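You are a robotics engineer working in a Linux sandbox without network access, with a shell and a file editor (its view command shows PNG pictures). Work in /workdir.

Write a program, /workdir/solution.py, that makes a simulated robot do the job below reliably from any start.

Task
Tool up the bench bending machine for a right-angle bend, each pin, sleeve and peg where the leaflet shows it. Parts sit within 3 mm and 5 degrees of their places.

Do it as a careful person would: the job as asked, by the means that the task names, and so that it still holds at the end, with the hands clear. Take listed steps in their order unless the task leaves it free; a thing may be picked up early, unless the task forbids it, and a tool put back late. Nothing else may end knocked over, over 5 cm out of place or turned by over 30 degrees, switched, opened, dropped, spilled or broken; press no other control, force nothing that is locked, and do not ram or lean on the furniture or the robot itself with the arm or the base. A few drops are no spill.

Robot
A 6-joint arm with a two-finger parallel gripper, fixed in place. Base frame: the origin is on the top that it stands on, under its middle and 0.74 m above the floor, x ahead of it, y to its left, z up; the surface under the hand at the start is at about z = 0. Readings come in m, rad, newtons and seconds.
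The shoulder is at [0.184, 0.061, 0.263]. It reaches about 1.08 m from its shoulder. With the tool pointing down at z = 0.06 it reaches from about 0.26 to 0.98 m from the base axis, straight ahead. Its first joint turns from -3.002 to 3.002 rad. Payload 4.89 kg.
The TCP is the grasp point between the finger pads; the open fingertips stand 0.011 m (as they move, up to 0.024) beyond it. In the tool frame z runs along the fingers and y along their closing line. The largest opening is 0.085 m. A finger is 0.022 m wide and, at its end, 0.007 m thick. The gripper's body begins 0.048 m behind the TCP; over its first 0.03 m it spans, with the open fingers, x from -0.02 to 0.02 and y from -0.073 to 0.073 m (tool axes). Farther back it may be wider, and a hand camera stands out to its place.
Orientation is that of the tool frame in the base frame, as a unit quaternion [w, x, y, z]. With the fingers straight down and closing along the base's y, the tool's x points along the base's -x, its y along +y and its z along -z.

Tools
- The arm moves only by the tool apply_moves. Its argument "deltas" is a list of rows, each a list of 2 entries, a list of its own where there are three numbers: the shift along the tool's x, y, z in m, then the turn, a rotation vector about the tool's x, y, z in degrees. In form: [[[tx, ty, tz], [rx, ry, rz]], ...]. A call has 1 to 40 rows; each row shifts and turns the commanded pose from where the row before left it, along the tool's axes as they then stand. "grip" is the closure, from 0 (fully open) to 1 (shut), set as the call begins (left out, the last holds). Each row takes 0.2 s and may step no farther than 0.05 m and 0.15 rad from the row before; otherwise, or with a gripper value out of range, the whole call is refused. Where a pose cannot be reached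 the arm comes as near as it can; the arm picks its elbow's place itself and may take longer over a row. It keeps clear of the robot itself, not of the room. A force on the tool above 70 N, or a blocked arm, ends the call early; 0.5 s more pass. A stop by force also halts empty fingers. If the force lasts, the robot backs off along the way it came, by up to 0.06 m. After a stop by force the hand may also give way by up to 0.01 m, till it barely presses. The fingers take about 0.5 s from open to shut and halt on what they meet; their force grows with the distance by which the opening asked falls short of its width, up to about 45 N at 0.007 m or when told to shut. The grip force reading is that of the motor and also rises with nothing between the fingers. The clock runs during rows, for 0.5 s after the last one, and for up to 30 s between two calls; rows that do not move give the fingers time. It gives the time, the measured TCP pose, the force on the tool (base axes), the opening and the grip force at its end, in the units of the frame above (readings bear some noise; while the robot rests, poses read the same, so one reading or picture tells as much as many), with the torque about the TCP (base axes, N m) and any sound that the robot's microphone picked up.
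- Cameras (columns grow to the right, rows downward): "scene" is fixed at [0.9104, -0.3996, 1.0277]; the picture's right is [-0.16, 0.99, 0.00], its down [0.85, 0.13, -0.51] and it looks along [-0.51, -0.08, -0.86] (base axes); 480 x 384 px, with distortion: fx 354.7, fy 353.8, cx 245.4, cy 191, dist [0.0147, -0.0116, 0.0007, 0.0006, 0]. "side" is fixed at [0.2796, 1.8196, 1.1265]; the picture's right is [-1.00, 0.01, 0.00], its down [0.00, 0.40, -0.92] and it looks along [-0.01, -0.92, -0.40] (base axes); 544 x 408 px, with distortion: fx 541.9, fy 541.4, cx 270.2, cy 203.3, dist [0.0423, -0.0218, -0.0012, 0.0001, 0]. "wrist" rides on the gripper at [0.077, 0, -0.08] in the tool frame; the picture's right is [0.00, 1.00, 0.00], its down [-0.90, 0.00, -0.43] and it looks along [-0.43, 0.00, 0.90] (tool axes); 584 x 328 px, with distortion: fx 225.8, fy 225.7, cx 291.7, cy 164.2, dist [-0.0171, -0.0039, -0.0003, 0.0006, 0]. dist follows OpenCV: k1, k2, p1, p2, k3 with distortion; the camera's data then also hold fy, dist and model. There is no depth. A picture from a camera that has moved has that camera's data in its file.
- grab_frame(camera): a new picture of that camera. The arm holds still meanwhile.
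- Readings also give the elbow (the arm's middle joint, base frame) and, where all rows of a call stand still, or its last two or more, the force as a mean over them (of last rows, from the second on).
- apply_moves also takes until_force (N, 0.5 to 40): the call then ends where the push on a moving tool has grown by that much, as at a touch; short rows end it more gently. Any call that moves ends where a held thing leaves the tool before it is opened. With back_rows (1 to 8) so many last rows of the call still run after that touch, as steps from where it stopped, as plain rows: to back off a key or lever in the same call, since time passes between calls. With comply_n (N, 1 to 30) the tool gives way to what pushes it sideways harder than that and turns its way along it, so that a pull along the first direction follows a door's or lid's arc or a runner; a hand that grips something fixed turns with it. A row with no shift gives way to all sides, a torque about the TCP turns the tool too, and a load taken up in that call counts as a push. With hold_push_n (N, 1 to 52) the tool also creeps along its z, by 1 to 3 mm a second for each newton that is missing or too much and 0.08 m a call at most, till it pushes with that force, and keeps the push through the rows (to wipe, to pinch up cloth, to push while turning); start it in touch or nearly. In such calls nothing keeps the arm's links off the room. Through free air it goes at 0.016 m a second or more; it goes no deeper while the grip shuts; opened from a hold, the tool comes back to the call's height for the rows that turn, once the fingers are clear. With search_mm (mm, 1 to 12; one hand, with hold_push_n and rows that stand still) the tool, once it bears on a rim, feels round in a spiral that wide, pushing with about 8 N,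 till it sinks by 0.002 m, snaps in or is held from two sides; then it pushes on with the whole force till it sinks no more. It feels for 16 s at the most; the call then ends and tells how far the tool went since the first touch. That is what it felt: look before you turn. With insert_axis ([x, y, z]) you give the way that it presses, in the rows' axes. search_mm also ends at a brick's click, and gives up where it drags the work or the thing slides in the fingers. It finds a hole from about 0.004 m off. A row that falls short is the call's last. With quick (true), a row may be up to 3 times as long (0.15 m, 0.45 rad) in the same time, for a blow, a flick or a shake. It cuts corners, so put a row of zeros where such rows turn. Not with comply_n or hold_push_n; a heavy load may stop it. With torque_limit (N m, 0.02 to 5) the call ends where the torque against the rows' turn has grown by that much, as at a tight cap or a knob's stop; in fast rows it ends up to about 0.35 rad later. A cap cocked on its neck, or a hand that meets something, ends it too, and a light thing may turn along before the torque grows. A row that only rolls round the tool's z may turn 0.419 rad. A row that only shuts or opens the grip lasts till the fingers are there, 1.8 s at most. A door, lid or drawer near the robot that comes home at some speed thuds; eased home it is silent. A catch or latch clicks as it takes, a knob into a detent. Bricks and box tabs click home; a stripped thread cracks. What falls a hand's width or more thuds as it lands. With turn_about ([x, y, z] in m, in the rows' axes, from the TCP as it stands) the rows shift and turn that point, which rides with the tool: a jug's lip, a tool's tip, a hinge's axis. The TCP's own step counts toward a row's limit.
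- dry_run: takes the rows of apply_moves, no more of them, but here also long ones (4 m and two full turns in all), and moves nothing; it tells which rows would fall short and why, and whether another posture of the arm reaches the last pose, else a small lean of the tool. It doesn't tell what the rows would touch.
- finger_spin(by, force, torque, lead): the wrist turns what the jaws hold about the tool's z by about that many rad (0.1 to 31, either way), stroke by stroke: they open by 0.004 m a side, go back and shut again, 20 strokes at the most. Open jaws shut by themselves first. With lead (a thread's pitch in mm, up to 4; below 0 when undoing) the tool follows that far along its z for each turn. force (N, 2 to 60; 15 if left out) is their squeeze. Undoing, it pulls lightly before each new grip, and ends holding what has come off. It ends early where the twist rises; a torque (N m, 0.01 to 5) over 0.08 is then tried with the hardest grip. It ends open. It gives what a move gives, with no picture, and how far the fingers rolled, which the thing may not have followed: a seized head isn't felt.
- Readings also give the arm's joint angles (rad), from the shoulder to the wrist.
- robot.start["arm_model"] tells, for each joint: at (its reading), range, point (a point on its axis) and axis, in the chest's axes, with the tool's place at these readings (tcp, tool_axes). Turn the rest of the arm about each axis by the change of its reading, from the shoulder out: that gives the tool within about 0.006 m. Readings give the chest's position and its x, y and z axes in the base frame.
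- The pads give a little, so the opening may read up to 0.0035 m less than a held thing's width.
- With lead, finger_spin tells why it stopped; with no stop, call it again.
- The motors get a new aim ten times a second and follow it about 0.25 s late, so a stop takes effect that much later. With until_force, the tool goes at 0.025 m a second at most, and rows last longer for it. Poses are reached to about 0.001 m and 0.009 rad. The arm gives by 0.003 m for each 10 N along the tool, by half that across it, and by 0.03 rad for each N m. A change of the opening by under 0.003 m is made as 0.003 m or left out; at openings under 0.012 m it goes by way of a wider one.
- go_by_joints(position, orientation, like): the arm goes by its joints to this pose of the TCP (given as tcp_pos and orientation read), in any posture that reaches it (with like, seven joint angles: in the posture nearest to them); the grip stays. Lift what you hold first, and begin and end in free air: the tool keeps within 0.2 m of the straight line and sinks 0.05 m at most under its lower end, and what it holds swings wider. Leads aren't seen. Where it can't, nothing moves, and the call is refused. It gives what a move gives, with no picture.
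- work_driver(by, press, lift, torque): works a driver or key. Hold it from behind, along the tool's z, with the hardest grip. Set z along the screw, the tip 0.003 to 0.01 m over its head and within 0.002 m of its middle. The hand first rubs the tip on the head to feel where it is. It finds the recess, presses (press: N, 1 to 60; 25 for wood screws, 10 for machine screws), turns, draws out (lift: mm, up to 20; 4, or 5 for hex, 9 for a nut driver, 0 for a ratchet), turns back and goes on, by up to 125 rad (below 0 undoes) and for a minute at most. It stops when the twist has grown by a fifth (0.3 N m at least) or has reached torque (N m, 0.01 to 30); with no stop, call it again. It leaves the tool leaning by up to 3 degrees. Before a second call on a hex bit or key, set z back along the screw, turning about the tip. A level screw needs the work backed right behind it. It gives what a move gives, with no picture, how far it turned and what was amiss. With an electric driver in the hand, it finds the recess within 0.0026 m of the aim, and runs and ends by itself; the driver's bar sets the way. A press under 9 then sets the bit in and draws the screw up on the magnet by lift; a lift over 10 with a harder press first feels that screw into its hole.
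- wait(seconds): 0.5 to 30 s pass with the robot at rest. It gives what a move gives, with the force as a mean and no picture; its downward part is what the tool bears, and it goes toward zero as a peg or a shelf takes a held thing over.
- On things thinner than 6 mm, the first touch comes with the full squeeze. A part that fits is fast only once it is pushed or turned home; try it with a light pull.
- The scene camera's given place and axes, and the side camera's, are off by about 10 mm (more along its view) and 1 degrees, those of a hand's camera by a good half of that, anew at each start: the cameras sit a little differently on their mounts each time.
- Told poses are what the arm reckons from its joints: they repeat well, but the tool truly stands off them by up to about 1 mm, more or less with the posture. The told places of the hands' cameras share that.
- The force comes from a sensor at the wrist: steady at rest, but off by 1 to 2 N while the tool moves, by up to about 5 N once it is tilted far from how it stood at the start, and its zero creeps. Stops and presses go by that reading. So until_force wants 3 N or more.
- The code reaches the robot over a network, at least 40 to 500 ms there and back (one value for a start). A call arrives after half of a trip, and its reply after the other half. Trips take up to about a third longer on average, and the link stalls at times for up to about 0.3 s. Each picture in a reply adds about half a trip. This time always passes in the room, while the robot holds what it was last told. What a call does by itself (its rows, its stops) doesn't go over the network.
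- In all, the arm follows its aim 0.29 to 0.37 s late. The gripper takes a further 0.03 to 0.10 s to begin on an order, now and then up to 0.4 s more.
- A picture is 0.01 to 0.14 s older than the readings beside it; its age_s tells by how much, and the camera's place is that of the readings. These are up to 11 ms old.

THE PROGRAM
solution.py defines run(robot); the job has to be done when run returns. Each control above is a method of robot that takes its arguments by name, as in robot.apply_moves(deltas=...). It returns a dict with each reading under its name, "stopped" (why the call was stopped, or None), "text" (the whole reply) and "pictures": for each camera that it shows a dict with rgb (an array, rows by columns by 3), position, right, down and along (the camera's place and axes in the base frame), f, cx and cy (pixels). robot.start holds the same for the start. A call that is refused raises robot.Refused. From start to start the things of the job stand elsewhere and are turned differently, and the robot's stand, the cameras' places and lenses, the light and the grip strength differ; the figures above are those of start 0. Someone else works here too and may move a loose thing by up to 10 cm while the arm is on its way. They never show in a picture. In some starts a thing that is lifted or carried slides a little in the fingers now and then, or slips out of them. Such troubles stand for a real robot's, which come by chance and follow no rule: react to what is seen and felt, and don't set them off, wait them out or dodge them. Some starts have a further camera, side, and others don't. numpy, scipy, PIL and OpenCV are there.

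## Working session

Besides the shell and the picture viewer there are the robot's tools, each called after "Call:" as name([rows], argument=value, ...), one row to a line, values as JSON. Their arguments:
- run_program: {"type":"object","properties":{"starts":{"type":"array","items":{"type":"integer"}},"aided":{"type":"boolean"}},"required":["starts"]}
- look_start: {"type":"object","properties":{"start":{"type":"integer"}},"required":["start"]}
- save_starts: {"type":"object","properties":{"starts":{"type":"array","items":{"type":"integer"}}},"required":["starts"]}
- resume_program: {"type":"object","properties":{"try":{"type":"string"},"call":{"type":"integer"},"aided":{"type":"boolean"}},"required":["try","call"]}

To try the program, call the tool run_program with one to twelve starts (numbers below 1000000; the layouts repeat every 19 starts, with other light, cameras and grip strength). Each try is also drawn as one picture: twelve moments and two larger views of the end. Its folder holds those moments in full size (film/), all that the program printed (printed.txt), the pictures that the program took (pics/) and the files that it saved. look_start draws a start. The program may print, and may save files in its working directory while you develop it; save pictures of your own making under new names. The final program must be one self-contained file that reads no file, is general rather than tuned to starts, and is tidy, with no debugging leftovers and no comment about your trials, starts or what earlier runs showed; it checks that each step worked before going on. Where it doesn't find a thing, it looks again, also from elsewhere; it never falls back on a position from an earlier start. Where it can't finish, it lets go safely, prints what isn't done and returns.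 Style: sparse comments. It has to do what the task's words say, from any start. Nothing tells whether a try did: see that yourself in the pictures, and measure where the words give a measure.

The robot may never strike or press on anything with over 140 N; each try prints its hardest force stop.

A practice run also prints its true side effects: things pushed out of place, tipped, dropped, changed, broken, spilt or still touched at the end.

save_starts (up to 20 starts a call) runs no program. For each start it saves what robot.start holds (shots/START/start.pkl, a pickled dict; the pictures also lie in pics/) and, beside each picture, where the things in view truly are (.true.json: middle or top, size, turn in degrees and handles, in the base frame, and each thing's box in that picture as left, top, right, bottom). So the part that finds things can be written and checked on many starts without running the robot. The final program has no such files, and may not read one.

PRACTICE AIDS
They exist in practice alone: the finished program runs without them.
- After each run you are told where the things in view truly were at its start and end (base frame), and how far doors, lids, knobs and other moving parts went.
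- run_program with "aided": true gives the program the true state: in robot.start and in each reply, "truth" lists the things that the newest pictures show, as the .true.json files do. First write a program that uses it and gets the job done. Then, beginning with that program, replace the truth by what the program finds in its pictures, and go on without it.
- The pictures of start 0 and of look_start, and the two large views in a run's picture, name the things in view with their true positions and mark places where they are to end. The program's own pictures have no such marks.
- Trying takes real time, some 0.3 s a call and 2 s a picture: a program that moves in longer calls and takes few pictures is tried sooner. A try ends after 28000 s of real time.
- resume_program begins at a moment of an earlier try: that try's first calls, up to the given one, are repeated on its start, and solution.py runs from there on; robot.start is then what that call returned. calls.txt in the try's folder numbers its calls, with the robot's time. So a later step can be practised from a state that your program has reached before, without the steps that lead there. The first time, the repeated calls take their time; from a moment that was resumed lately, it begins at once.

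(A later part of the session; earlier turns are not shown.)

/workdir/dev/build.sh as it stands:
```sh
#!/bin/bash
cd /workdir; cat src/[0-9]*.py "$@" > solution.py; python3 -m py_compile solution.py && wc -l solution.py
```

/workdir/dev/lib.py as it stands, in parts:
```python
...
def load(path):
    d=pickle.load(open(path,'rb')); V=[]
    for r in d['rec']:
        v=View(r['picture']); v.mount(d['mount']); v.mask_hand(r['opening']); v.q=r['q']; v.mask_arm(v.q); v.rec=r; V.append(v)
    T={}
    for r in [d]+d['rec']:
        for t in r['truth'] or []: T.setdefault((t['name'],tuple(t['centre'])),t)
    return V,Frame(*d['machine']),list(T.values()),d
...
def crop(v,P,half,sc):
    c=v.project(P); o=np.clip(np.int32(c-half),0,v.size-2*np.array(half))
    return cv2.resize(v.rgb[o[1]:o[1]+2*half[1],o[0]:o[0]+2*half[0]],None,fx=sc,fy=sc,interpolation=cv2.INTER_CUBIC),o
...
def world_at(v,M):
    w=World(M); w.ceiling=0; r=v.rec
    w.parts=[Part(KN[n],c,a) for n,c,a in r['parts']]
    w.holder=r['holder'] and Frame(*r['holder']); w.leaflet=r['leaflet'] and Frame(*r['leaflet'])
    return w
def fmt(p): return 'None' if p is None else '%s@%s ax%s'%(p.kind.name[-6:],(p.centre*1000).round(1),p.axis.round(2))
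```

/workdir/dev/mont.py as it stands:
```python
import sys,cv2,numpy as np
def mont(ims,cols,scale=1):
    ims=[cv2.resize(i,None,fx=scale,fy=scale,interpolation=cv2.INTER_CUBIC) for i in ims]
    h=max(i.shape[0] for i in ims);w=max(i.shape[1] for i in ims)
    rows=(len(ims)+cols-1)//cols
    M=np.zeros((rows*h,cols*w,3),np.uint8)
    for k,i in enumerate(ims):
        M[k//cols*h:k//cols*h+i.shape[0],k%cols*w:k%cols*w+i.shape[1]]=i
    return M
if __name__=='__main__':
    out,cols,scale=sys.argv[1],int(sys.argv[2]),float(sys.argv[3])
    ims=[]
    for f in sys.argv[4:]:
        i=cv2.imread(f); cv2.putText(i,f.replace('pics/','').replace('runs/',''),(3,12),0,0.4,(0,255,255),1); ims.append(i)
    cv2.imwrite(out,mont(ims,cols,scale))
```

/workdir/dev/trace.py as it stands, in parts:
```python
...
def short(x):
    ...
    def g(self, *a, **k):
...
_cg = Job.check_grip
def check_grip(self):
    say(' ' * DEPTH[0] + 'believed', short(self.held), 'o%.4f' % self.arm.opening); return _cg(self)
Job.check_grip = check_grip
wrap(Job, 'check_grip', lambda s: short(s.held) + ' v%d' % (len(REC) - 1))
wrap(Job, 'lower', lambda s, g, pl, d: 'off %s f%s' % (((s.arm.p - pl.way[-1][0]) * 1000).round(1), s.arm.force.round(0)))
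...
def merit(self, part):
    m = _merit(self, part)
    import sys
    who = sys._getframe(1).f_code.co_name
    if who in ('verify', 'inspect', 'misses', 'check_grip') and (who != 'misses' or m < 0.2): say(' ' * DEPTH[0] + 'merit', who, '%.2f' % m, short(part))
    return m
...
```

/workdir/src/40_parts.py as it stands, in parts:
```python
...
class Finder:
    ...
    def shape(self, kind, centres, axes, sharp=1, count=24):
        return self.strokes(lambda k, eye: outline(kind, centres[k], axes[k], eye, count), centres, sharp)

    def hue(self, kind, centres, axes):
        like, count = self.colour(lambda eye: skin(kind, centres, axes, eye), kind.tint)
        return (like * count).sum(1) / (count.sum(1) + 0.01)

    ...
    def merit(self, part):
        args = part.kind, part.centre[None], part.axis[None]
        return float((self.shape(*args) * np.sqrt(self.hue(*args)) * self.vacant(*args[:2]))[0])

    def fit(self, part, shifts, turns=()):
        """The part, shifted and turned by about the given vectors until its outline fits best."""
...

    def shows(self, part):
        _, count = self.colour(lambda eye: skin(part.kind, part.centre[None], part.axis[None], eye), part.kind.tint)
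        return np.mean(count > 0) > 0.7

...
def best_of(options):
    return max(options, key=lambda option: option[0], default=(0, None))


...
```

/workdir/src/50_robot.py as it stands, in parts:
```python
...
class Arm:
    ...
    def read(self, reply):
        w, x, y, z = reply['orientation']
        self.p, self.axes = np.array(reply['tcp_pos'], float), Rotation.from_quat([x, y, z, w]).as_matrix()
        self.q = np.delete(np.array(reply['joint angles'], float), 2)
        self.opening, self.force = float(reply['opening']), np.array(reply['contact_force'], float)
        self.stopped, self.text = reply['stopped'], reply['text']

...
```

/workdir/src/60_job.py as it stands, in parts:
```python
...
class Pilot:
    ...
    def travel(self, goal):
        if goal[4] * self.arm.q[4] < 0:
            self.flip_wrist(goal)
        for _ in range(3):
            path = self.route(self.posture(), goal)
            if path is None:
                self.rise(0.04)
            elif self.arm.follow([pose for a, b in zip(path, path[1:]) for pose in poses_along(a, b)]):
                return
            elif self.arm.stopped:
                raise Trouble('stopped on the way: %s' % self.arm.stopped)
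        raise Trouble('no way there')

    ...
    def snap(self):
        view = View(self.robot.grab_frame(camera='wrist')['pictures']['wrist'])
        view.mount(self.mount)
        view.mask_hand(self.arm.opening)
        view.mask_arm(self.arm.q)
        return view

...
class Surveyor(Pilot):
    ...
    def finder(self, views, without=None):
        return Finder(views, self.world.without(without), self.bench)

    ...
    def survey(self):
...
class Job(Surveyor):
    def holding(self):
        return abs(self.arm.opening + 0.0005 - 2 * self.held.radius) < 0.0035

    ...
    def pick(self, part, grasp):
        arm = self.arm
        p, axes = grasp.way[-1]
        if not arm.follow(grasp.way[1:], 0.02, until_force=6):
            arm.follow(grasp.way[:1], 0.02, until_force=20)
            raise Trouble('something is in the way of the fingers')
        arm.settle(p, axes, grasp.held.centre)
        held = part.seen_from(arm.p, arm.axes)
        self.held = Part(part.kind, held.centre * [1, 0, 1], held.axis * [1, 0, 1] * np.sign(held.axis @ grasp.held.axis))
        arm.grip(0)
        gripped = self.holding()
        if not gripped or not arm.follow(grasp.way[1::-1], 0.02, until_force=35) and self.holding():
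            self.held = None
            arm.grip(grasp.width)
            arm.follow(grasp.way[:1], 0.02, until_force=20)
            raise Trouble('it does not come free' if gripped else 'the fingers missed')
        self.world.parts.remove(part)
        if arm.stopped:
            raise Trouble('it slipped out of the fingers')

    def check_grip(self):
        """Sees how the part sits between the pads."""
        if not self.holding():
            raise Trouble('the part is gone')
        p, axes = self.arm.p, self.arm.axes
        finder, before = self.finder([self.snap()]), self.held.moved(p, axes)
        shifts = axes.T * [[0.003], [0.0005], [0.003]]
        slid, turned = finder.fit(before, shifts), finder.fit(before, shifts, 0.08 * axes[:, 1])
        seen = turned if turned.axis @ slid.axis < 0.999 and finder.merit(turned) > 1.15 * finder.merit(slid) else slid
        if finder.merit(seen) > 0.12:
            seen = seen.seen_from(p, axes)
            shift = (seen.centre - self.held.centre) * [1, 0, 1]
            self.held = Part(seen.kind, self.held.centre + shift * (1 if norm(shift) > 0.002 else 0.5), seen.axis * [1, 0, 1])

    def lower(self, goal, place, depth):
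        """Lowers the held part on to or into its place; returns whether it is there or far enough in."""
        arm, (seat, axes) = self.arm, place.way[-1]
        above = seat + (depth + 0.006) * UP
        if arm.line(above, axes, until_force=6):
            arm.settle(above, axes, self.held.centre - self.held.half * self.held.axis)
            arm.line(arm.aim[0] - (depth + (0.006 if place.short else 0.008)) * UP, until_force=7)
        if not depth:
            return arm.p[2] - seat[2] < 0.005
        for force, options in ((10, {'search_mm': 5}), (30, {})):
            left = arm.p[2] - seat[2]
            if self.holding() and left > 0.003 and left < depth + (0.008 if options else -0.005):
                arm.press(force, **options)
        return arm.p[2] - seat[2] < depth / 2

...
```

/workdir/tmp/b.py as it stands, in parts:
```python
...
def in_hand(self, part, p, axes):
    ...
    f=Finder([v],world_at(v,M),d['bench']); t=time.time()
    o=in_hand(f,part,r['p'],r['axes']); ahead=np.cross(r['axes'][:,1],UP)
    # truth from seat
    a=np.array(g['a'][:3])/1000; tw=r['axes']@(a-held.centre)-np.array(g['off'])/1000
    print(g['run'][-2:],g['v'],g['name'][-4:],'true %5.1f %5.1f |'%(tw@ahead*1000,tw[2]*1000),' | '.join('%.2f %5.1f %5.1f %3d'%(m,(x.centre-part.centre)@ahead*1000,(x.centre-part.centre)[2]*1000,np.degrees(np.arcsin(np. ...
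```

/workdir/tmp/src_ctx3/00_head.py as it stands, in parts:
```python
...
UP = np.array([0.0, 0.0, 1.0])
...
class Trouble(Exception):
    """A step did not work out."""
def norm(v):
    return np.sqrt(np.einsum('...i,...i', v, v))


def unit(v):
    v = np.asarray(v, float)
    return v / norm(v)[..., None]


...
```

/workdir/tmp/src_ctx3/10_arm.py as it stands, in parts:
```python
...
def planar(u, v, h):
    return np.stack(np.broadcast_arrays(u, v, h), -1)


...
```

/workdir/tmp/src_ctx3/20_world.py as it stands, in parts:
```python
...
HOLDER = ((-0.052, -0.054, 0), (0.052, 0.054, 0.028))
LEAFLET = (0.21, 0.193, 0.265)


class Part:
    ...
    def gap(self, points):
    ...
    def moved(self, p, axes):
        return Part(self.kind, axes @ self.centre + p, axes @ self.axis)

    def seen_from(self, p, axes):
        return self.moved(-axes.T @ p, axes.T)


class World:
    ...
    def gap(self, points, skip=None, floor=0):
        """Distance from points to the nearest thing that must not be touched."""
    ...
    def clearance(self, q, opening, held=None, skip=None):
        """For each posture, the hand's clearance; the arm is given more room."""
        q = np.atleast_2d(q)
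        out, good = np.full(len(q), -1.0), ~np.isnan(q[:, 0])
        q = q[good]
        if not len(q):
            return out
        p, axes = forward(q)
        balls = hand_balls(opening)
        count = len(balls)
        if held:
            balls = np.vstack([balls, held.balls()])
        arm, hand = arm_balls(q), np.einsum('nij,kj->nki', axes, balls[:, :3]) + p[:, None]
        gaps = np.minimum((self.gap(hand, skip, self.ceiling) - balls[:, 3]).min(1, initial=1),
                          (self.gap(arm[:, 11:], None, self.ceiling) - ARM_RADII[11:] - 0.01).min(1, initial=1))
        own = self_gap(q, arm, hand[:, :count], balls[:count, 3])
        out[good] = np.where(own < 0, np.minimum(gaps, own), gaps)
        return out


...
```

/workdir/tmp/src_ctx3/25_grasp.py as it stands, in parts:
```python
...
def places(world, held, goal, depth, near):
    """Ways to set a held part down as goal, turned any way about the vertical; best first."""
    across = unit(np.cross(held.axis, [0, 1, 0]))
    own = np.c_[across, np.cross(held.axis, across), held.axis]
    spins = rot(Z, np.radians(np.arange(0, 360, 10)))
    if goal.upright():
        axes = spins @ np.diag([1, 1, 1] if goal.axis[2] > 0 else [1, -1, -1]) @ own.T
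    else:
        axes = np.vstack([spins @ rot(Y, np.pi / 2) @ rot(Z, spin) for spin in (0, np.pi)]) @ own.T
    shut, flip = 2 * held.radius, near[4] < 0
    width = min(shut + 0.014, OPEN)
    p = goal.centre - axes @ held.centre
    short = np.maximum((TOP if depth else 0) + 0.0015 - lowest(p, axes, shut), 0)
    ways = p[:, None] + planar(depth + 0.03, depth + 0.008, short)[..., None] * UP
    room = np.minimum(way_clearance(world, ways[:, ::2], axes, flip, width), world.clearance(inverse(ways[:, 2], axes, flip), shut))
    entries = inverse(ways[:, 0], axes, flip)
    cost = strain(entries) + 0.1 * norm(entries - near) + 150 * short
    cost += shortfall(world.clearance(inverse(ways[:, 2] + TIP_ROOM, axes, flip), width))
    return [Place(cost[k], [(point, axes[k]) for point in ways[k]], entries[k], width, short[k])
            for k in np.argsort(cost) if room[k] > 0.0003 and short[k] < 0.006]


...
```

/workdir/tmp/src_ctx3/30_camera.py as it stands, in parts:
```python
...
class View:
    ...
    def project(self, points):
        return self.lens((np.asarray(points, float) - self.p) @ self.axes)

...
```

```bash
cd /workdir && export OMP_NUM_THREADS=1 OPENBLAS_NUM_THREADS=1 && cat > dev/ed.py <<'E'
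class Ed:
    def __init__(s,p): s.p='/workdir/'+p; s.t=open(s.p).read()
    def sub(s,a,b):
        assert s.t.count(a)==1,(s.t.count(a),a); s.t=s.t.replace(a,b); return s
    def between(s,a,b,new):
        assert s.t.count(a)==1,(s.t.count(a),a); i=s.t.index(a); j=s.t.index(b,i+1); s.t=s.t[:i]+new+s.t[j:]; return s
    def save(s): open(s.p,'w').write(s.t)
E
python3 - <<'E'
import sys; sys.path.insert(0,'dev')
from ed import Ed
e=Ed('src/40_parts.py')
e.sub('''    def shows(self, part):''','''    def in_hand(self, part, ahead, doubt):
        """A held part as it is seen: where it was gripped, slid down, or, less likely, slid aside."""
        def shifted(shifts):
            centres = part.centre + shifts.reshape(-1, 3)
            args = part.kind, centres, np.tile(part.axis, (len(centres), 1))
            return Part(part.kind, centres[np.argmax(self.shape(*args, 0) * np.sqrt(self.hue(*args)))], part.axis)

        drops = np.arange(-0.032, 0.002, 0.001)[:, None] * UP
        options = [(1, self.fit(part, 0.0004 * ahead)), (0.92, self.fit(shifted(drops), 0.001 * UP)),
                   (0.95 if doubt else 0.68, self.fit(shifted(drops + np.arange(-15, 16)[:, None, None] * 0.0015 * ahead),
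                                                      [0.001 * ahead, 0.001 * UP]))]
        return best_of([(0.08, part)] + [(odds * self.merit(seen), seen) for odds, seen in options])[1]

    def shows(self, part):''').save()
e=Ed('src/60_job.py')
e.between('    def check_grip(self):','    def lower(','''    def check_grip(self, doubt):
        """Sees how the part sits between the pads."""
        if not self.holding():
            raise Trouble('it slipped out of the fingers')
        p, axes = self.arm.p, self.arm.axes
        seen = self.finder([self.snap()]).in_hand(self.held.moved(p, axes), np.cross(axes[:, 1], UP), doubt)
        self.held = seen.seen_from(p, axes)

''')
e.sub('''        for _ in range(3):
            self.travel(place.entry)
            self.check_grip()''','''        for attempt in range(2):
            self.travel(place.entry)
            self.check_grip(attempt > 0)''')
e.sub("raise Trouble('the part is gone')","raise Trouble('it slipped out of the fingers')")
e.save()
Ed('src/25_grasp.py').sub('planar(depth + 0.03, depth + 0.008, short)','planar(depth + 0.04, depth + 0.008, short)').save()
e=Ed('src/20_world.py')
e.sub('''        gaps = np.minimum((self.gap(hand, skip''','''        hand[:, count:, 2] -= SAG
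        gaps = np.minimum((self.gap(hand, skip''')
e.sub('''LEAFLET = (0.21, 0.193, 0.265)
''','''LEAFLET = (0.21, 0.193, 0.265)
SAG = 0.02  # room under a carried part, in case it slides in the fingers
''').save()
e=Ed('dev/trace.py')
e.sub("def check_grip(self):","def check_grip(self, d):").sub("_cg(self)","_cg(self, d)").sub("lambda s: short(s.held)","lambda s, d: short(s.held)").sub("'misses', 'check_grip')","'misses', 'in_hand')").save()
e=Ed('tmp/b.py')
e.between("    o=in_hand","    # truth","    ahead=np.cross(r['axes'][:,1],UP); x=f.in_hand(part,ahead,False); o=[(f.merit(x),x)]\n")
e.sub("    print(g['run']","    if norm(x.centre-part.centre)>.0012: print(g['run']").save()
E
python3 tmp/b.py; grep -n "def lower" -A45 src/60_job.py | head -0
```

```text
38 38  peg true  -0.0   0.2 | 0.18   0.0   1.6   0
39 19 pin true  -0.6  -0.2 | 0.16   0.0  -1.6   0
39 29 eeve true   0.7   0.1 | 0.31   0.0   1.6   0
43 16 pin true  -5.1 -53.4 | 0.16   0.0 -22.6   0
43 17 pin true  -3.2 -53.9 | 0.13   0.0 -20.4   0
43 18 pin true  -2.3 -54.4 | 0.13   0.0 -20.1   0
43 19 pin true  -1.2 -24.4 | 0.20   0.0 -20.5   0
43 53 ller true   0.4   0.1 | 0.44   0.0   2.3   0
43 59  peg true   0.8  -0.8 | 0.18   0.0   1.8   0
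44 16 pin true  -1.6  -1.2 | 0.22   0.0  -3.3   0
45 16 pin true   0.3  -1.9 | 0.26   0.0  -3.1   0
45 27 pin true   1.3  -2.3 | 0.23   0.0  -2.4   0
45 42 rmer true   0.3  -0.4 | 0.34   0.0  -1.6   0
47 34 rmer true  -3.2  -9.4 | 0.28   0.0 -18.3   0
48 35 ller true   1.2  -2.4 | 0.22   0.0  -2.7   0
48 38 rmer true   0.1  -4.1 | 0.17   0.0  -5.2   0
```

```bash
cd /workdir && dev/build.sh dev/trace.py
```

```text
1796 solution.py
```

Call:
run_program(starts=[42,49,50,51,52,53,54,55,56,67])

```text
start 42: the program ran to its end; ended at 538 s after 263 calls; force stops 0; side effects: none; picture: runs/018_start42/film.png
truly, at the start (base frame, m): hardened pin middle [0.522, -0.615, 0.039], turned 104.0 degrees; large former middle [0.009, -0.285, 0.015], turned -67.0 degrees; hardened pin middle [0.406, -0.697, 0.043], turned 131.0 degrees; bright roller middle [0.197, -0.271, 0.015], turned -96.0 degrees; hardened pin middle [0.503, -0.682, 0.039], turned -118.0 degrees; stop sleeve middle [0.001, -0.394, 0.019], turned -143.0 degrees; angle peg middle [0.306, -0.685, 0.024], turned -180.0 degrees; pin holder middle [0.402, -0.735, 0.014], turned 131.0 degrees
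truly, at the end (base frame, m): hardened pin middle [0.191, -0.428, 0.081], turned 78.0 degrees; large former middle [0.191, -0.509, 0.087], turned 10.0 degrees; hardened pin middle [0.33, -0.566, 0.081], turned 128.0 degrees; bright roller middle [0.191, -0.427, 0.087], turned -94.0 degrees; hardened pin middle [0.191, -0.509, 0.081], turned -138.0 degrees; stop sleeve middle [0.33, -0.566, 0.091], turned -31.0 degrees; angle peg middle [0.111, -0.59, 0.074], turned -58.0 degrees; pin holder middle [0.402, -0.735, 0.014], turned 131.0 degrees
The angle peg in the 90 degree hole: it slipped out of the fingers
cpu 55 views 62 machine F[ 191.4 -509.2] 135.0

start 49: the program ran to its end; ended at 396 s after 190 calls; force stops 0; side effects: none; picture: runs/018_start49/film.png
truly, at the start (base frame, m): hardened pin middle [0.506, -0.512, 0.039], turned -132.0 degrees; large former middle [0.067, -0.323, 0.015], turned -18.0 degrees; hardened pin middle [0.457, -0.629, 0.043], turned 154.0 degrees; bright roller middle [0.408, -0.307, 0.015], turned 158.0 degrees; hardened pin middle [0.574, -0.623, 0.039], turned -45.0 degrees; stop sleeve middle [-0.062, -0.344, 0.019], turned 139.0 degrees; angle peg middle [0.404, -0.7, 0.03], turned 49.0 degrees; pin holder middle [0.468, -0.665, 0.014], turned 154.0 degrees
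truly, at the end (base frame, m): hardened pin middle [0.387, -0.549, 0.081], turned -139.0 degrees; large former middle [0.244, -0.506, 0.087], turned 25.0 degrees; hardened pin middle [0.236, -0.424, 0.081], turned 136.0 degrees; bright roller middle [0.236, -0.424, 0.087], turned 132.0 degrees; hardened pin middle [0.244, -0.506, 0.081], turned -65.0 degrees; stop sleeve middle [0.387, -0.549, 0.091], turned -148.0 degrees; angle peg middle [0.171, -0.594, 0.074], turned 23.0 degrees; pin holder middle [0.468, -0.665, 0.014], turned 154.0 degrees
cpu 41 views 45 machine F[ 244.  -505.2] 140.3

start 50: the program ran to its end; ended at 425 s after 204 calls; force stops 0; side effects: none; picture: runs/018_start50/film.png
truly, at the start (base frame, m): hardened pin middle [0.146, 0.76, 0.039], turned 148.0 degrees; large former middle [0.275, 0.134, 0.015], turned -14.0 degrees; hardened pin middle [0.171, 0.601, 0.039], turned 74.0 degrees; bright roller middle [0.279, -0.008, 0.015], turned -109.0 degrees; hardened pin middle [0.312, 0.719, 0.039], turned 17.0 degrees; stop sleeve middle [0.22, 0.068, 0.019], turned -178.0 degrees; angle peg middle [0.418, 0.628, 0.011], turned -171.0 degrees
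truly, at the end (base frame, m): hardened pin middle [0.247, 0.321, 0.081], turned 110.0 degrees; large former middle [0.315, 0.366, 0.087], turned 22.0 degrees; hardened pin middle [0.283, 0.513, 0.081], turned 64.0 degrees; bright roller middle [0.247, 0.32, 0.087], turned -37.0 degrees; hardened pin middle [0.315, 0.367, 0.081], turned -4.0 degrees; stop sleeve middle [0.283, 0.513, 0.091], turned -170.0 degrees; angle peg middle [0.427, 0.345, 0.074], turned -43.0 degrees; pin holder middle [0.424, 0.707, 0.014], turned -83.0 degrees
cpu 44 views 44 machine F[314.9 366.7] 259.3

start 51: the program ran to its end; ended at 554 s after 278 calls; force stops 0; side effects: none; picture: runs/018_start51/film.png
truly, at the start (base frame, m): hardened pin middle [0.458, -0.622, 0.039], turned -123.0 degrees; large former middle [0.178, -0.267, 0.015], turned 160.0 degrees; hardened pin middle [0.404, -0.509, 0.039], turned 87.0 degrees; bright roller middle [0.048, -0.309, 0.015], turned 62.0 degrees; hardened pin middle [0.48, -0.687, 0.039], turned -2.0 degrees; stop sleeve middle [-0.087, -0.412, 0.019], turned -32.0 degrees; angle peg middle [0.275, -0.788, 0.03], turned 147.0 degrees
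truly, at the end (base frame, m): hardened pin middle [0.301, -0.61, 0.081], turned -57.0 degrees; large former middle [0.169, -0.536, 0.087], turned 159.0 degrees; hardened pin middle [0.169, -0.537, 0.081], turned 62.0 degrees; bright roller middle [0.179, -0.456, 0.087], turned 100.0 degrees; hardened pin middle [0.179, -0.456, 0.081], turned -25.0 degrees; stop sleeve middle [0.3, -0.61, 0.091], turned 23.0 degrees; angle peg middle [0.08, -0.609, 0.075], turned 127.0 degrees; pin holder middle [0.312, -0.779, 0.014], turned 147.0 degrees
The pin in the left rail: stopped on the way: stopped in row 8: the held thing left the tool; the commanded pose is now the measured one
The stop sleeve on the pin in the left rail: the fingers missed
The large former on the centre pin: it slipped out of the fingers
cpu 52 views 66 machine F[ 169.5 -537.2] 128.2

start 52: the program ran to its end; ended at 359 s after 179 calls; force stops 0; side effects: none; picture: runs/018_start52/film.png
truly, at the start (base frame, m): hardened pin middle [0.56, -0.483, 0.039], turned 139.0 degrees; large former middle [0.299, -0.221, 0.015], turned 138.0 degrees; hardened pin middle [0.511, -0.431, 0.039], turned -144.0 degrees; bright roller middle [-0.161, -0.327, 0.015], turned -143.0 degrees; hardened pin middle [0.458, -0.712, 0.043], turned 165.0 degrees; stop sleeve middle [-0.034, -0.36, 0.019], turned -165.0 degrees; angle peg middle [0.324, -0.65, 0.024], turned 165.0 degrees; pin holder middle [0.44, -0.678, 0.014], turned 165.0 degrees
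truly, at the end (base frame, m): hardened pin middle [0.17, -0.384, 0.081], turned 97.0 degrees; large former middle [0.182, -0.466, 0.087], turned 113.0 degrees; hardened pin middle [0.182, -0.465, 0.081], turned 176.0 degrees; bright roller middle [0.17, -0.385, 0.087], turned -92.0 degrees; hardened pin middle [0.328, -0.499, 0.081], turned 158.0 degrees; stop sleeve middle [0.328, -0.499, 0.091], turned -88.0 degrees; angle peg middle [0.115, -0.558, 0.074], turned 151.0 degrees; pin holder middle [0.44, -0.678, 0.014], turned 165.0 degrees
cpu 41 views 39 machine F[ 182.5 -465.8] 144.0

start 53: the program ran to its end; ended at 462 s after 194 calls; force stops 0; side effects: none; picture: runs/018_start53/film.png
truly, at the start (base frame, m): hardened pin middle [0.607, -0.507, 0.039], turned -99.0 degrees; large former middle [0.369, -0.159, 0.015], turned 38.0 degrees; hardened pin middle [0.556, -0.314, 0.039], turned -175.0 degrees; bright roller middle [0.036, -0.409, 0.015], turned 50.0 degrees; hardened pin middle [0.61, -0.588, 0.039], turned -141.0 degrees; stop sleeve middle [0.1, -0.269, 0.019], turned 168.0 degrees; angle peg middle [0.524, -0.621, 0.028], turned 100.0 degrees; leaflet middle [-0.108, -0.507, 0.133], turned 145.0 degrees
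truly, at the end (base frame, m): hardened pin middle [0.462, -0.492, 0.081], turned -111.0 degrees; large former middle [0.316, -0.46, 0.087], turned 15.0 degrees; hardened pin middle [0.302, -0.378, 0.081], turned 161.0 degrees; bright roller middle [-0.075, -0.397, 0.019], turned 175.0 degrees; hardened pin middle [0.316, -0.459, 0.081], turned -164.0 degrees; stop sleeve middle [0.461, -0.492, 0.091], turned -118.0 degrees; angle peg middle [0.25, -0.553, 0.074], turned 80.0 degrees; pin holder middle [0.517, -0.66, 0.014], turned 126.0 degrees
The bright roller on the front right pin: stopped on the way: stopped in row 7: the held thing left the tool; the commanded pose is now the measured one
The bright roller on the front right pin: it cannot be taken
The bright roller on the front right pin: it cannot be taken
The bright roller on the front right pin: it cannot be taken
The bright roller on the front right pin: it cannot be taken
The bright roller on the front right pin: it cannot be taken
The bright roller on the front right pin: it cannot be taken
The bright roller on the front right pin: it cannot be taken
The bright roller on the front right pin: it cannot be taken
The bright roller on the front right pin: it cannot be taken
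The bright roller on the front right pin: it cannot be taken
The bright roller on the front right pin: it cannot be taken
The bright roller on the front right pin: it cannot be taken
The bright roller on the front right pin: it cannot be taken
The bright roller on the front right pin: it cannot be taken
The bright roller on the front right pin: it cannot be taken
The bright roller on the front right pin: it cannot be taken
The bright roller on the front right pin: it cannot be taken
The bright roller on the front right pin: it cannot be taken
The bright roller on the front right pin: it cannot be taken
The bright roller on the front right pin: it cannot be taken
The bright roller on the front right pin: it cannot be taken
The bright roller on the front right pin: it cannot be taken
The bright roller on the front right pin: it cannot be taken
Not done: bright roller on the front right pin
cpu 192 views 47 machine F[ 316.1 -459.2] 144.7

start 54: the program ran to its end; ended at 371 s after 185 calls; force stops 0; side effects: none; picture: runs/018_start54/film.png
truly, at the start (base frame, m): hardened pin middle [0.547, -0.606, 0.043], turned -179.0 degrees; large former middle [0.288, -0.125, 0.015], turned 35.0 degrees; hardened pin middle [0.429, -0.352, 0.039], turned -137.0 degrees; bright roller middle [0.041, -0.247, 0.015], turned 159.0 degrees; hardened pin middle [0.587, -0.674, 0.039], turned 113.0 degrees; stop sleeve middle [-0.027, -0.29, 0.019], turned 150.0 degrees; angle peg middle [0.421, -0.587, 0.024], turned 5.0 degrees; pin holder middle [0.521, -0.634, 0.014], turned -179.0 degrees
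truly, at the end (base frame, m): hardened pin middle [0.232, -0.423, 0.081], turned 154.0 degrees; large former middle [0.232, -0.422, 0.087], turned 15.0 degrees; hardened pin middle [0.38, -0.449, 0.081], turned -147.0 degrees; bright roller middle [0.215, -0.343, 0.087], turned -135.0 degrees; hardened pin middle [0.215, -0.343, 0.081], turned 91.0 degrees; stop sleeve middle [0.38, -0.449, 0.091], turned -135.0 degrees; angle peg middle [0.17, -0.52, 0.074], turned -21.0 degrees
cpu 41 views 39 machine F[ 232.4 -423. ] 147.1

start 55: the program ran to its end; ended at 507 s after 252 calls; force stops 0; side effects: none; picture: runs/018_start55/film.png
truly, at the start (base frame, m): hardened pin middle [0.508, -0.51, 0.039], turned 111.0 degrees; large former middle [0.027, -0.28, 0.015], turned -169.0 degrees; hardened pin middle [0.449, -0.483, 0.039], turned -73.0 degrees; bright roller middle [-0.119, -0.41, 0.015], turned 124.0 degrees; hardened pin middle [0.484, -0.766, 0.043], turned 142.0 degrees; stop sleeve middle [-0.016, -0.393, 0.019], turned -155.0 degrees; angle peg middle [0.4, -0.707, 0.011], turned -123.0 degrees; leaflet middle [-0.247, -0.51, 0.133], turned 140.0 degrees
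truly, at the end (base frame, m): hardened pin middle [0.194, -0.528, 0.081], turned 88.0 degrees; large former middle [0.194, -0.529, 0.087], turned -118.0 degrees; hardened pin middle [0.187, -0.447, 0.081], turned -91.0 degrees; bright roller middle [0.187, -0.447, 0.087], turned 164.0 degrees; hardened pin middle [0.337, -0.572, 0.081], turned 140.0 degrees; stop sleeve middle [0.337, -0.572, 0.091], turned -99.0 degrees; angle peg middle [0.121, -0.616, 0.074], turned -51.0 degrees; pin holder middle [0.481, -0.728, 0.014], turned 142.0 degrees
The pin front right in the turntable: it slipped out of the fingers
The angle peg in the 90 degree hole: something is in the way of the fingers
cpu 51 views 60 machine F[ 194.  -529.2] 140.2

start 56: the program ran to its end; ended at 384 s after 195 calls; force stops 0; side effects: none; picture: runs/018_start56/film.png
truly, at the start (base frame, m): hardened pin middle [0.58, -0.593, 0.039], turned -81.0 degrees; large former middle [0.161, -0.271, 0.015], turned 158.0 degrees; hardened pin middle [0.398, -0.476, 0.039], turned 52.0 degrees; bright roller middle [-0.067, -0.289, 0.015], turned -55.0 degrees; hardened pin middle [0.501, -0.497, 0.039], turned -24.0 degrees; stop sleeve middle [0.024, -0.353, 0.019], turned 93.0 degrees; angle peg middle [0.367, -0.767, 0.011], turned -94.0 degrees
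truly, at the end (base frame, m): hardened pin middle [0.187, -0.457, 0.081], turned -111.0 degrees; large former middle [0.188, -0.539, 0.087], turned -155.0 degrees; hardened pin middle [0.327, -0.593, 0.081], turned 40.0 degrees; bright roller middle [0.186, -0.457, 0.087], turned -17.0 degrees; hardened pin middle [0.188, -0.539, 0.081], turned -57.0 degrees; stop sleeve middle [0.327, -0.593, 0.091], turned 154.0 degrees; angle peg middle [0.109, -0.621, 0.074], turned -12.0 degrees; pin holder middle [0.449, -0.765, 0.014], turned 166.0 degrees
cpu 41 views 45 machine F[ 187.6 -539.5] 136.1

start 67: the program ran to its end; ended at 1564 s after 655 calls; force stops 0; side effects: none; picture: runs/018_start67/film.png
truly, at the start (base frame, m): hardened pin middle [0.664, 0.126, 0.039], turned 35.0 degrees; large former middle [0.49, 0.107, 0.015], turned -164.0 degrees; hardened pin middle [0.668, 0.05, 0.01], turned 5.0 degrees; bright roller middle [0.243, -0.199, 0.015], turned 118.0 degrees; hardened pin middle [0.738, -0.191, 0.039], turned 49.0 degrees; stop sleeve middle [0.11, -0.23, 0.019], turned -59.0 degrees; angle peg middle [0.708, -0.093, 0.024], turned 82.0 degrees; leaflet middle [0.119, -0.432, 0.133], turned -180.0 degrees
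truly, at the end (base frame, m): hardened pin middle [0.412, -0.078, 0.081], turned -1.0 degrees; large former middle [0.477, -0.128, 0.087], turned 165.0 degrees; hardened pin middle [0.606, -0.053, 0.081], turned -21.0 degrees; bright roller middle [0.412, -0.079, 0.087], turned 164.0 degrees; hardened pin middle [0.477, -0.128, 0.081], turned 44.0 degrees; stop sleeve middle [0.126, -0.135, 0.019], turned -59.0 degrees; angle peg middle [0.68, -0.063, 0.011], turned -128.0 degrees; pin holder middle [0.773, -0.034, 0.014], turned -173.0 degrees
The stop sleeve on the pin in the left rail: the fingers missed
The stop sleeve on the pin in the left rail: it was not found
The stop sleeve on the pin in the left rail: it was not found
The angle peg in the 90 degree hole: stopped on the way: stopped in row 5: the held thing left the tool; the commanded pose is now the measured one
The angle peg in the 90 degree hole: stopped on the way: stopped in row 13: the held thing left the tool; the commanded pose is now the measured one
The angle peg in the 90 degree hole: it cannot be taken
The angle peg in the 90 degree hole: it cannot be taken
The angle peg in the 90 degree hole: it cannot be taken
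The angle peg in the 90 degree hole: it cannot be taken
The angle peg in the 90 degree hole: it cannot be taken
The angle peg in the 90 degree hole: it cannot be taken
The angle peg in the 90 degree hole: it cannot be taken
The angle peg in the 90 degree hole: it cannot be taken
The angle peg in the 90 degree hole: it cannot be taken
The angle peg in the 90 degree hole: it cannot be taken
The stop sleeve on the pin in the left rail: something is in the way of the fingers
The stop sleeve on the pin in the left rail: it was not found
The stop sleeve on the pin in the left rail: it was not found
The stop sleeve on the pin in the left rail: the fingers missed
The angle peg in the 90 degree hole: it cannot be taken
The angle peg in the 90 degree hole: it cannot be taken
The angle peg in the 90 degree hole: it cannot be taken
The angle peg in the 90 degree hole: it cannot be taken
The angle peg in the 90 degree hole: it cannot be taken
The angle peg in the 90 degree hole: it cannot be taken
The angle peg in the 90 degree hole: it cannot be taken
The angle peg in the 90 degree hole: it cannot be taken
The angle peg in the 90 degree hole: it cannot be taken
The angle peg in the 90 degree hole: it cannot be taken
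The angle peg in the 90 degree hole: it cannot be taken
The angle peg in the 90 degree hole: it cannot be taken
Not done: stop sleeve on the pin in the left rail
Not done: angle peg in the 90 degree hole
cpu 226 views 228 machine F[ 477.3 -128.4] 187.5
```

```bash
cd /workdir && export OMP_NUM_THREADS=1 OPENBLAS_NUM_THREADS=1 && cat > tmp/a.py <<'E'
exec(open('/workdir/dev/lib.py').read())
rows=[]
for s,P in ((53,(-.075,-.397,.019)),(67,(.126,-.135,.019)),(67,(.68,-.063,.011))):
    V,M,T,d=load('runs/018_start%d/survey.pkl'%s); P=np.array(P)
    V=V[33:] if P[0]<.5 else V[110:]
    vs=sorted([v for v in V if v.shows(v.project(P)) and (P-v.p)@v.axes[:,2]>0],key=lambda v:norm(v.p-P) if abs(P[0]-.126)>.01 else -unit(v.p-P)[0])[:4]
    rows.append(np.hstack([crop(v,P,(100,75),2)[0] for v in vs]))
    print([fmt(p) for p in world_at(V[-1],M).parts if p.centre[2]<.07], V[-1].rec['leaflet'],V[-1].rec['holder'])
save('tmp/a.png',np.vstack(rows))
E
python3 tmp/a.py; grep -n "sleeve" runs/018_start67/log.txt | grep -v look_at | cut -c1-170 | head -24
```

```text
['roller@[ -75. -397.   19.] ax[0.08 1.   0.  ]'] (np.float64(-0.055140910133820185), np.float64(-0.4327033323013688), np.float64(2.5363677129485533)) (np.float64(0.5173991511853588), np.float64(-0.6603599231632034), np.float64(2.2009301237726038))
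['le peg@[680.3 -63.2  11. ] ax[-0.78  0.62  0.  ]'] (np.float64(0.11980748163142871), np.float64(-0.33403312321896833), np.float64(3.147938005828537)) (np.float64(0.7732330587879273), np.float64(-0.03340491260523327), np.float64(0.1321324084575071))
['le peg@[680.3 -63.2  11. ] ax[-0.78  0.62  0.  ]'] (np.float64(0.11980748163142871), np.float64(-0.33403312321896833), np.float64(3.147938005828537)) (np.float64(0.7732330587879273), np.float64(-0.03340491260523327), np.float64(0.1321324084575071))
12: 139 seek(stop sleeve, False, [ 0.477 -0.128  0.   ], 1) -> [0.4261, sleeve@[ 110.2 -229.8   19. ] ax[0. 0. 1.]] 
67: 286 advance(stop sleeve on the pin in the left rail, 0)
68: 288  approach(sleeve@[ 110.2 -229.8   19. ] ax[0. 0. 1.], cost 2.6 lean 37 )
70: 294  approach -> sleeve@[ 110.1 -230.4   19. ] ax[0. 0. 1.] 
71: 308  pick(sleeve@[ 110.1 -230.4   19. ] ax[0. 0. 1.], cost 2.6 lean 37 ) !! Trouble('the fingers missed')
72: 308  examine(sleeve@[ 110.1 -230.4   19. ] ax[0. 0. 1.])
74: 327   seek(stop sleeve, True, [ 0.11  -0.23   0.019], 0.05) -> [0.06875, sleeve@[  85.5 -201.6  127.5] ax[ 1.    0.03 -0.05]] 
75: 327 advance(stop sleeve on the pin in the left rail, 0) !! Trouble('the fingers missed')
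80: 341  seek(stop sleeve, False, [ 0.137 -0.275  0.127], 0.32, []) -> [0, None] 
81: 342  seek(stop sleeve, True, [ 0.137 -0.275  0.127], 0.32, []) -> [0.1163, sleeve@[ 143.6 -120.   119.9] ax[-0.6  0.   0.8]] 
85: 365  seek(stop sleeve, False, [ 0.137 -0.275  0.127], 0.5, []) -> [0, None] 
86: 367  seek(stop sleeve, True, [ 0.137 -0.275  0.127], 0.5, []) -> [0.1657, sleeve@[138.3  12.3 124. ] ax[-0.96 -0.02  0.29]] 
90: 408  seek(stop sleeve, False, [ 0.137 -0.275  0.127], 0.9, []) -> [0, None] 
91: 412  seek(stop sleeve, True, [ 0.137 -0.275  0.127], 0.9, []) -> [0.2048, sleeve@[138.6 120.3 128.3] ax[-0.96  0.06  0.29]] 
92: 412  examine(sleeve@[138.6 120.3 128.3] ax[-0.96  0.06  0.29])
94: 423   seek(stop sleeve, True, [0.139 0.12  0.128], 0.05) -> [0.1065, sleeve@[139.  106.  127.7] ax[ 1.   -0.   -0.08]] 
95: 423 advance(stop sleeve on the pin in the left rail, 1)
96: 423 advance(stop sleeve on the pin in the left rail, 1) !! Trouble('it was not found')
101: 437  seek(stop sleeve, False, [0.19  0.151 0.208], 0.32, []) -> [0, None] 
102: 438  seek(stop sleeve, True, [0.19  0.151 0.208], 0.32, []) -> [0.2572, sleeve@[137.6 106.5 129.6] ax[0.01 1.   0.09]] 
103: 438  examine(sleeve@[137.6 106.5 129.6] ax[0.01 1.   0.09])
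105: 446   seek(stop sleeve, True, [0.138 0.106 0.13 ], 0.05) -> [0.1746, sleeve@[126.7  58.2 128.6] ax[ 0.99 -0.03  0.15]] 
109: 468  seek(stop sleeve, False, [0.19  0.151 0.208], 0.5, [sleeve@[137.6 106.5 129.6] ax[0.01 1.   0.09]]) -> [0, None] 
110: 470  seek(stop sleeve, True, [0.19  0.151 0.208], 0.5, [sleeve@[137.6 106.5 129.6] ax[0.01 1.   0.09]]) -> [0.2054, sleeve@[132.4   6.6 116.8] ax[ 1. -0. -0.]] 
```

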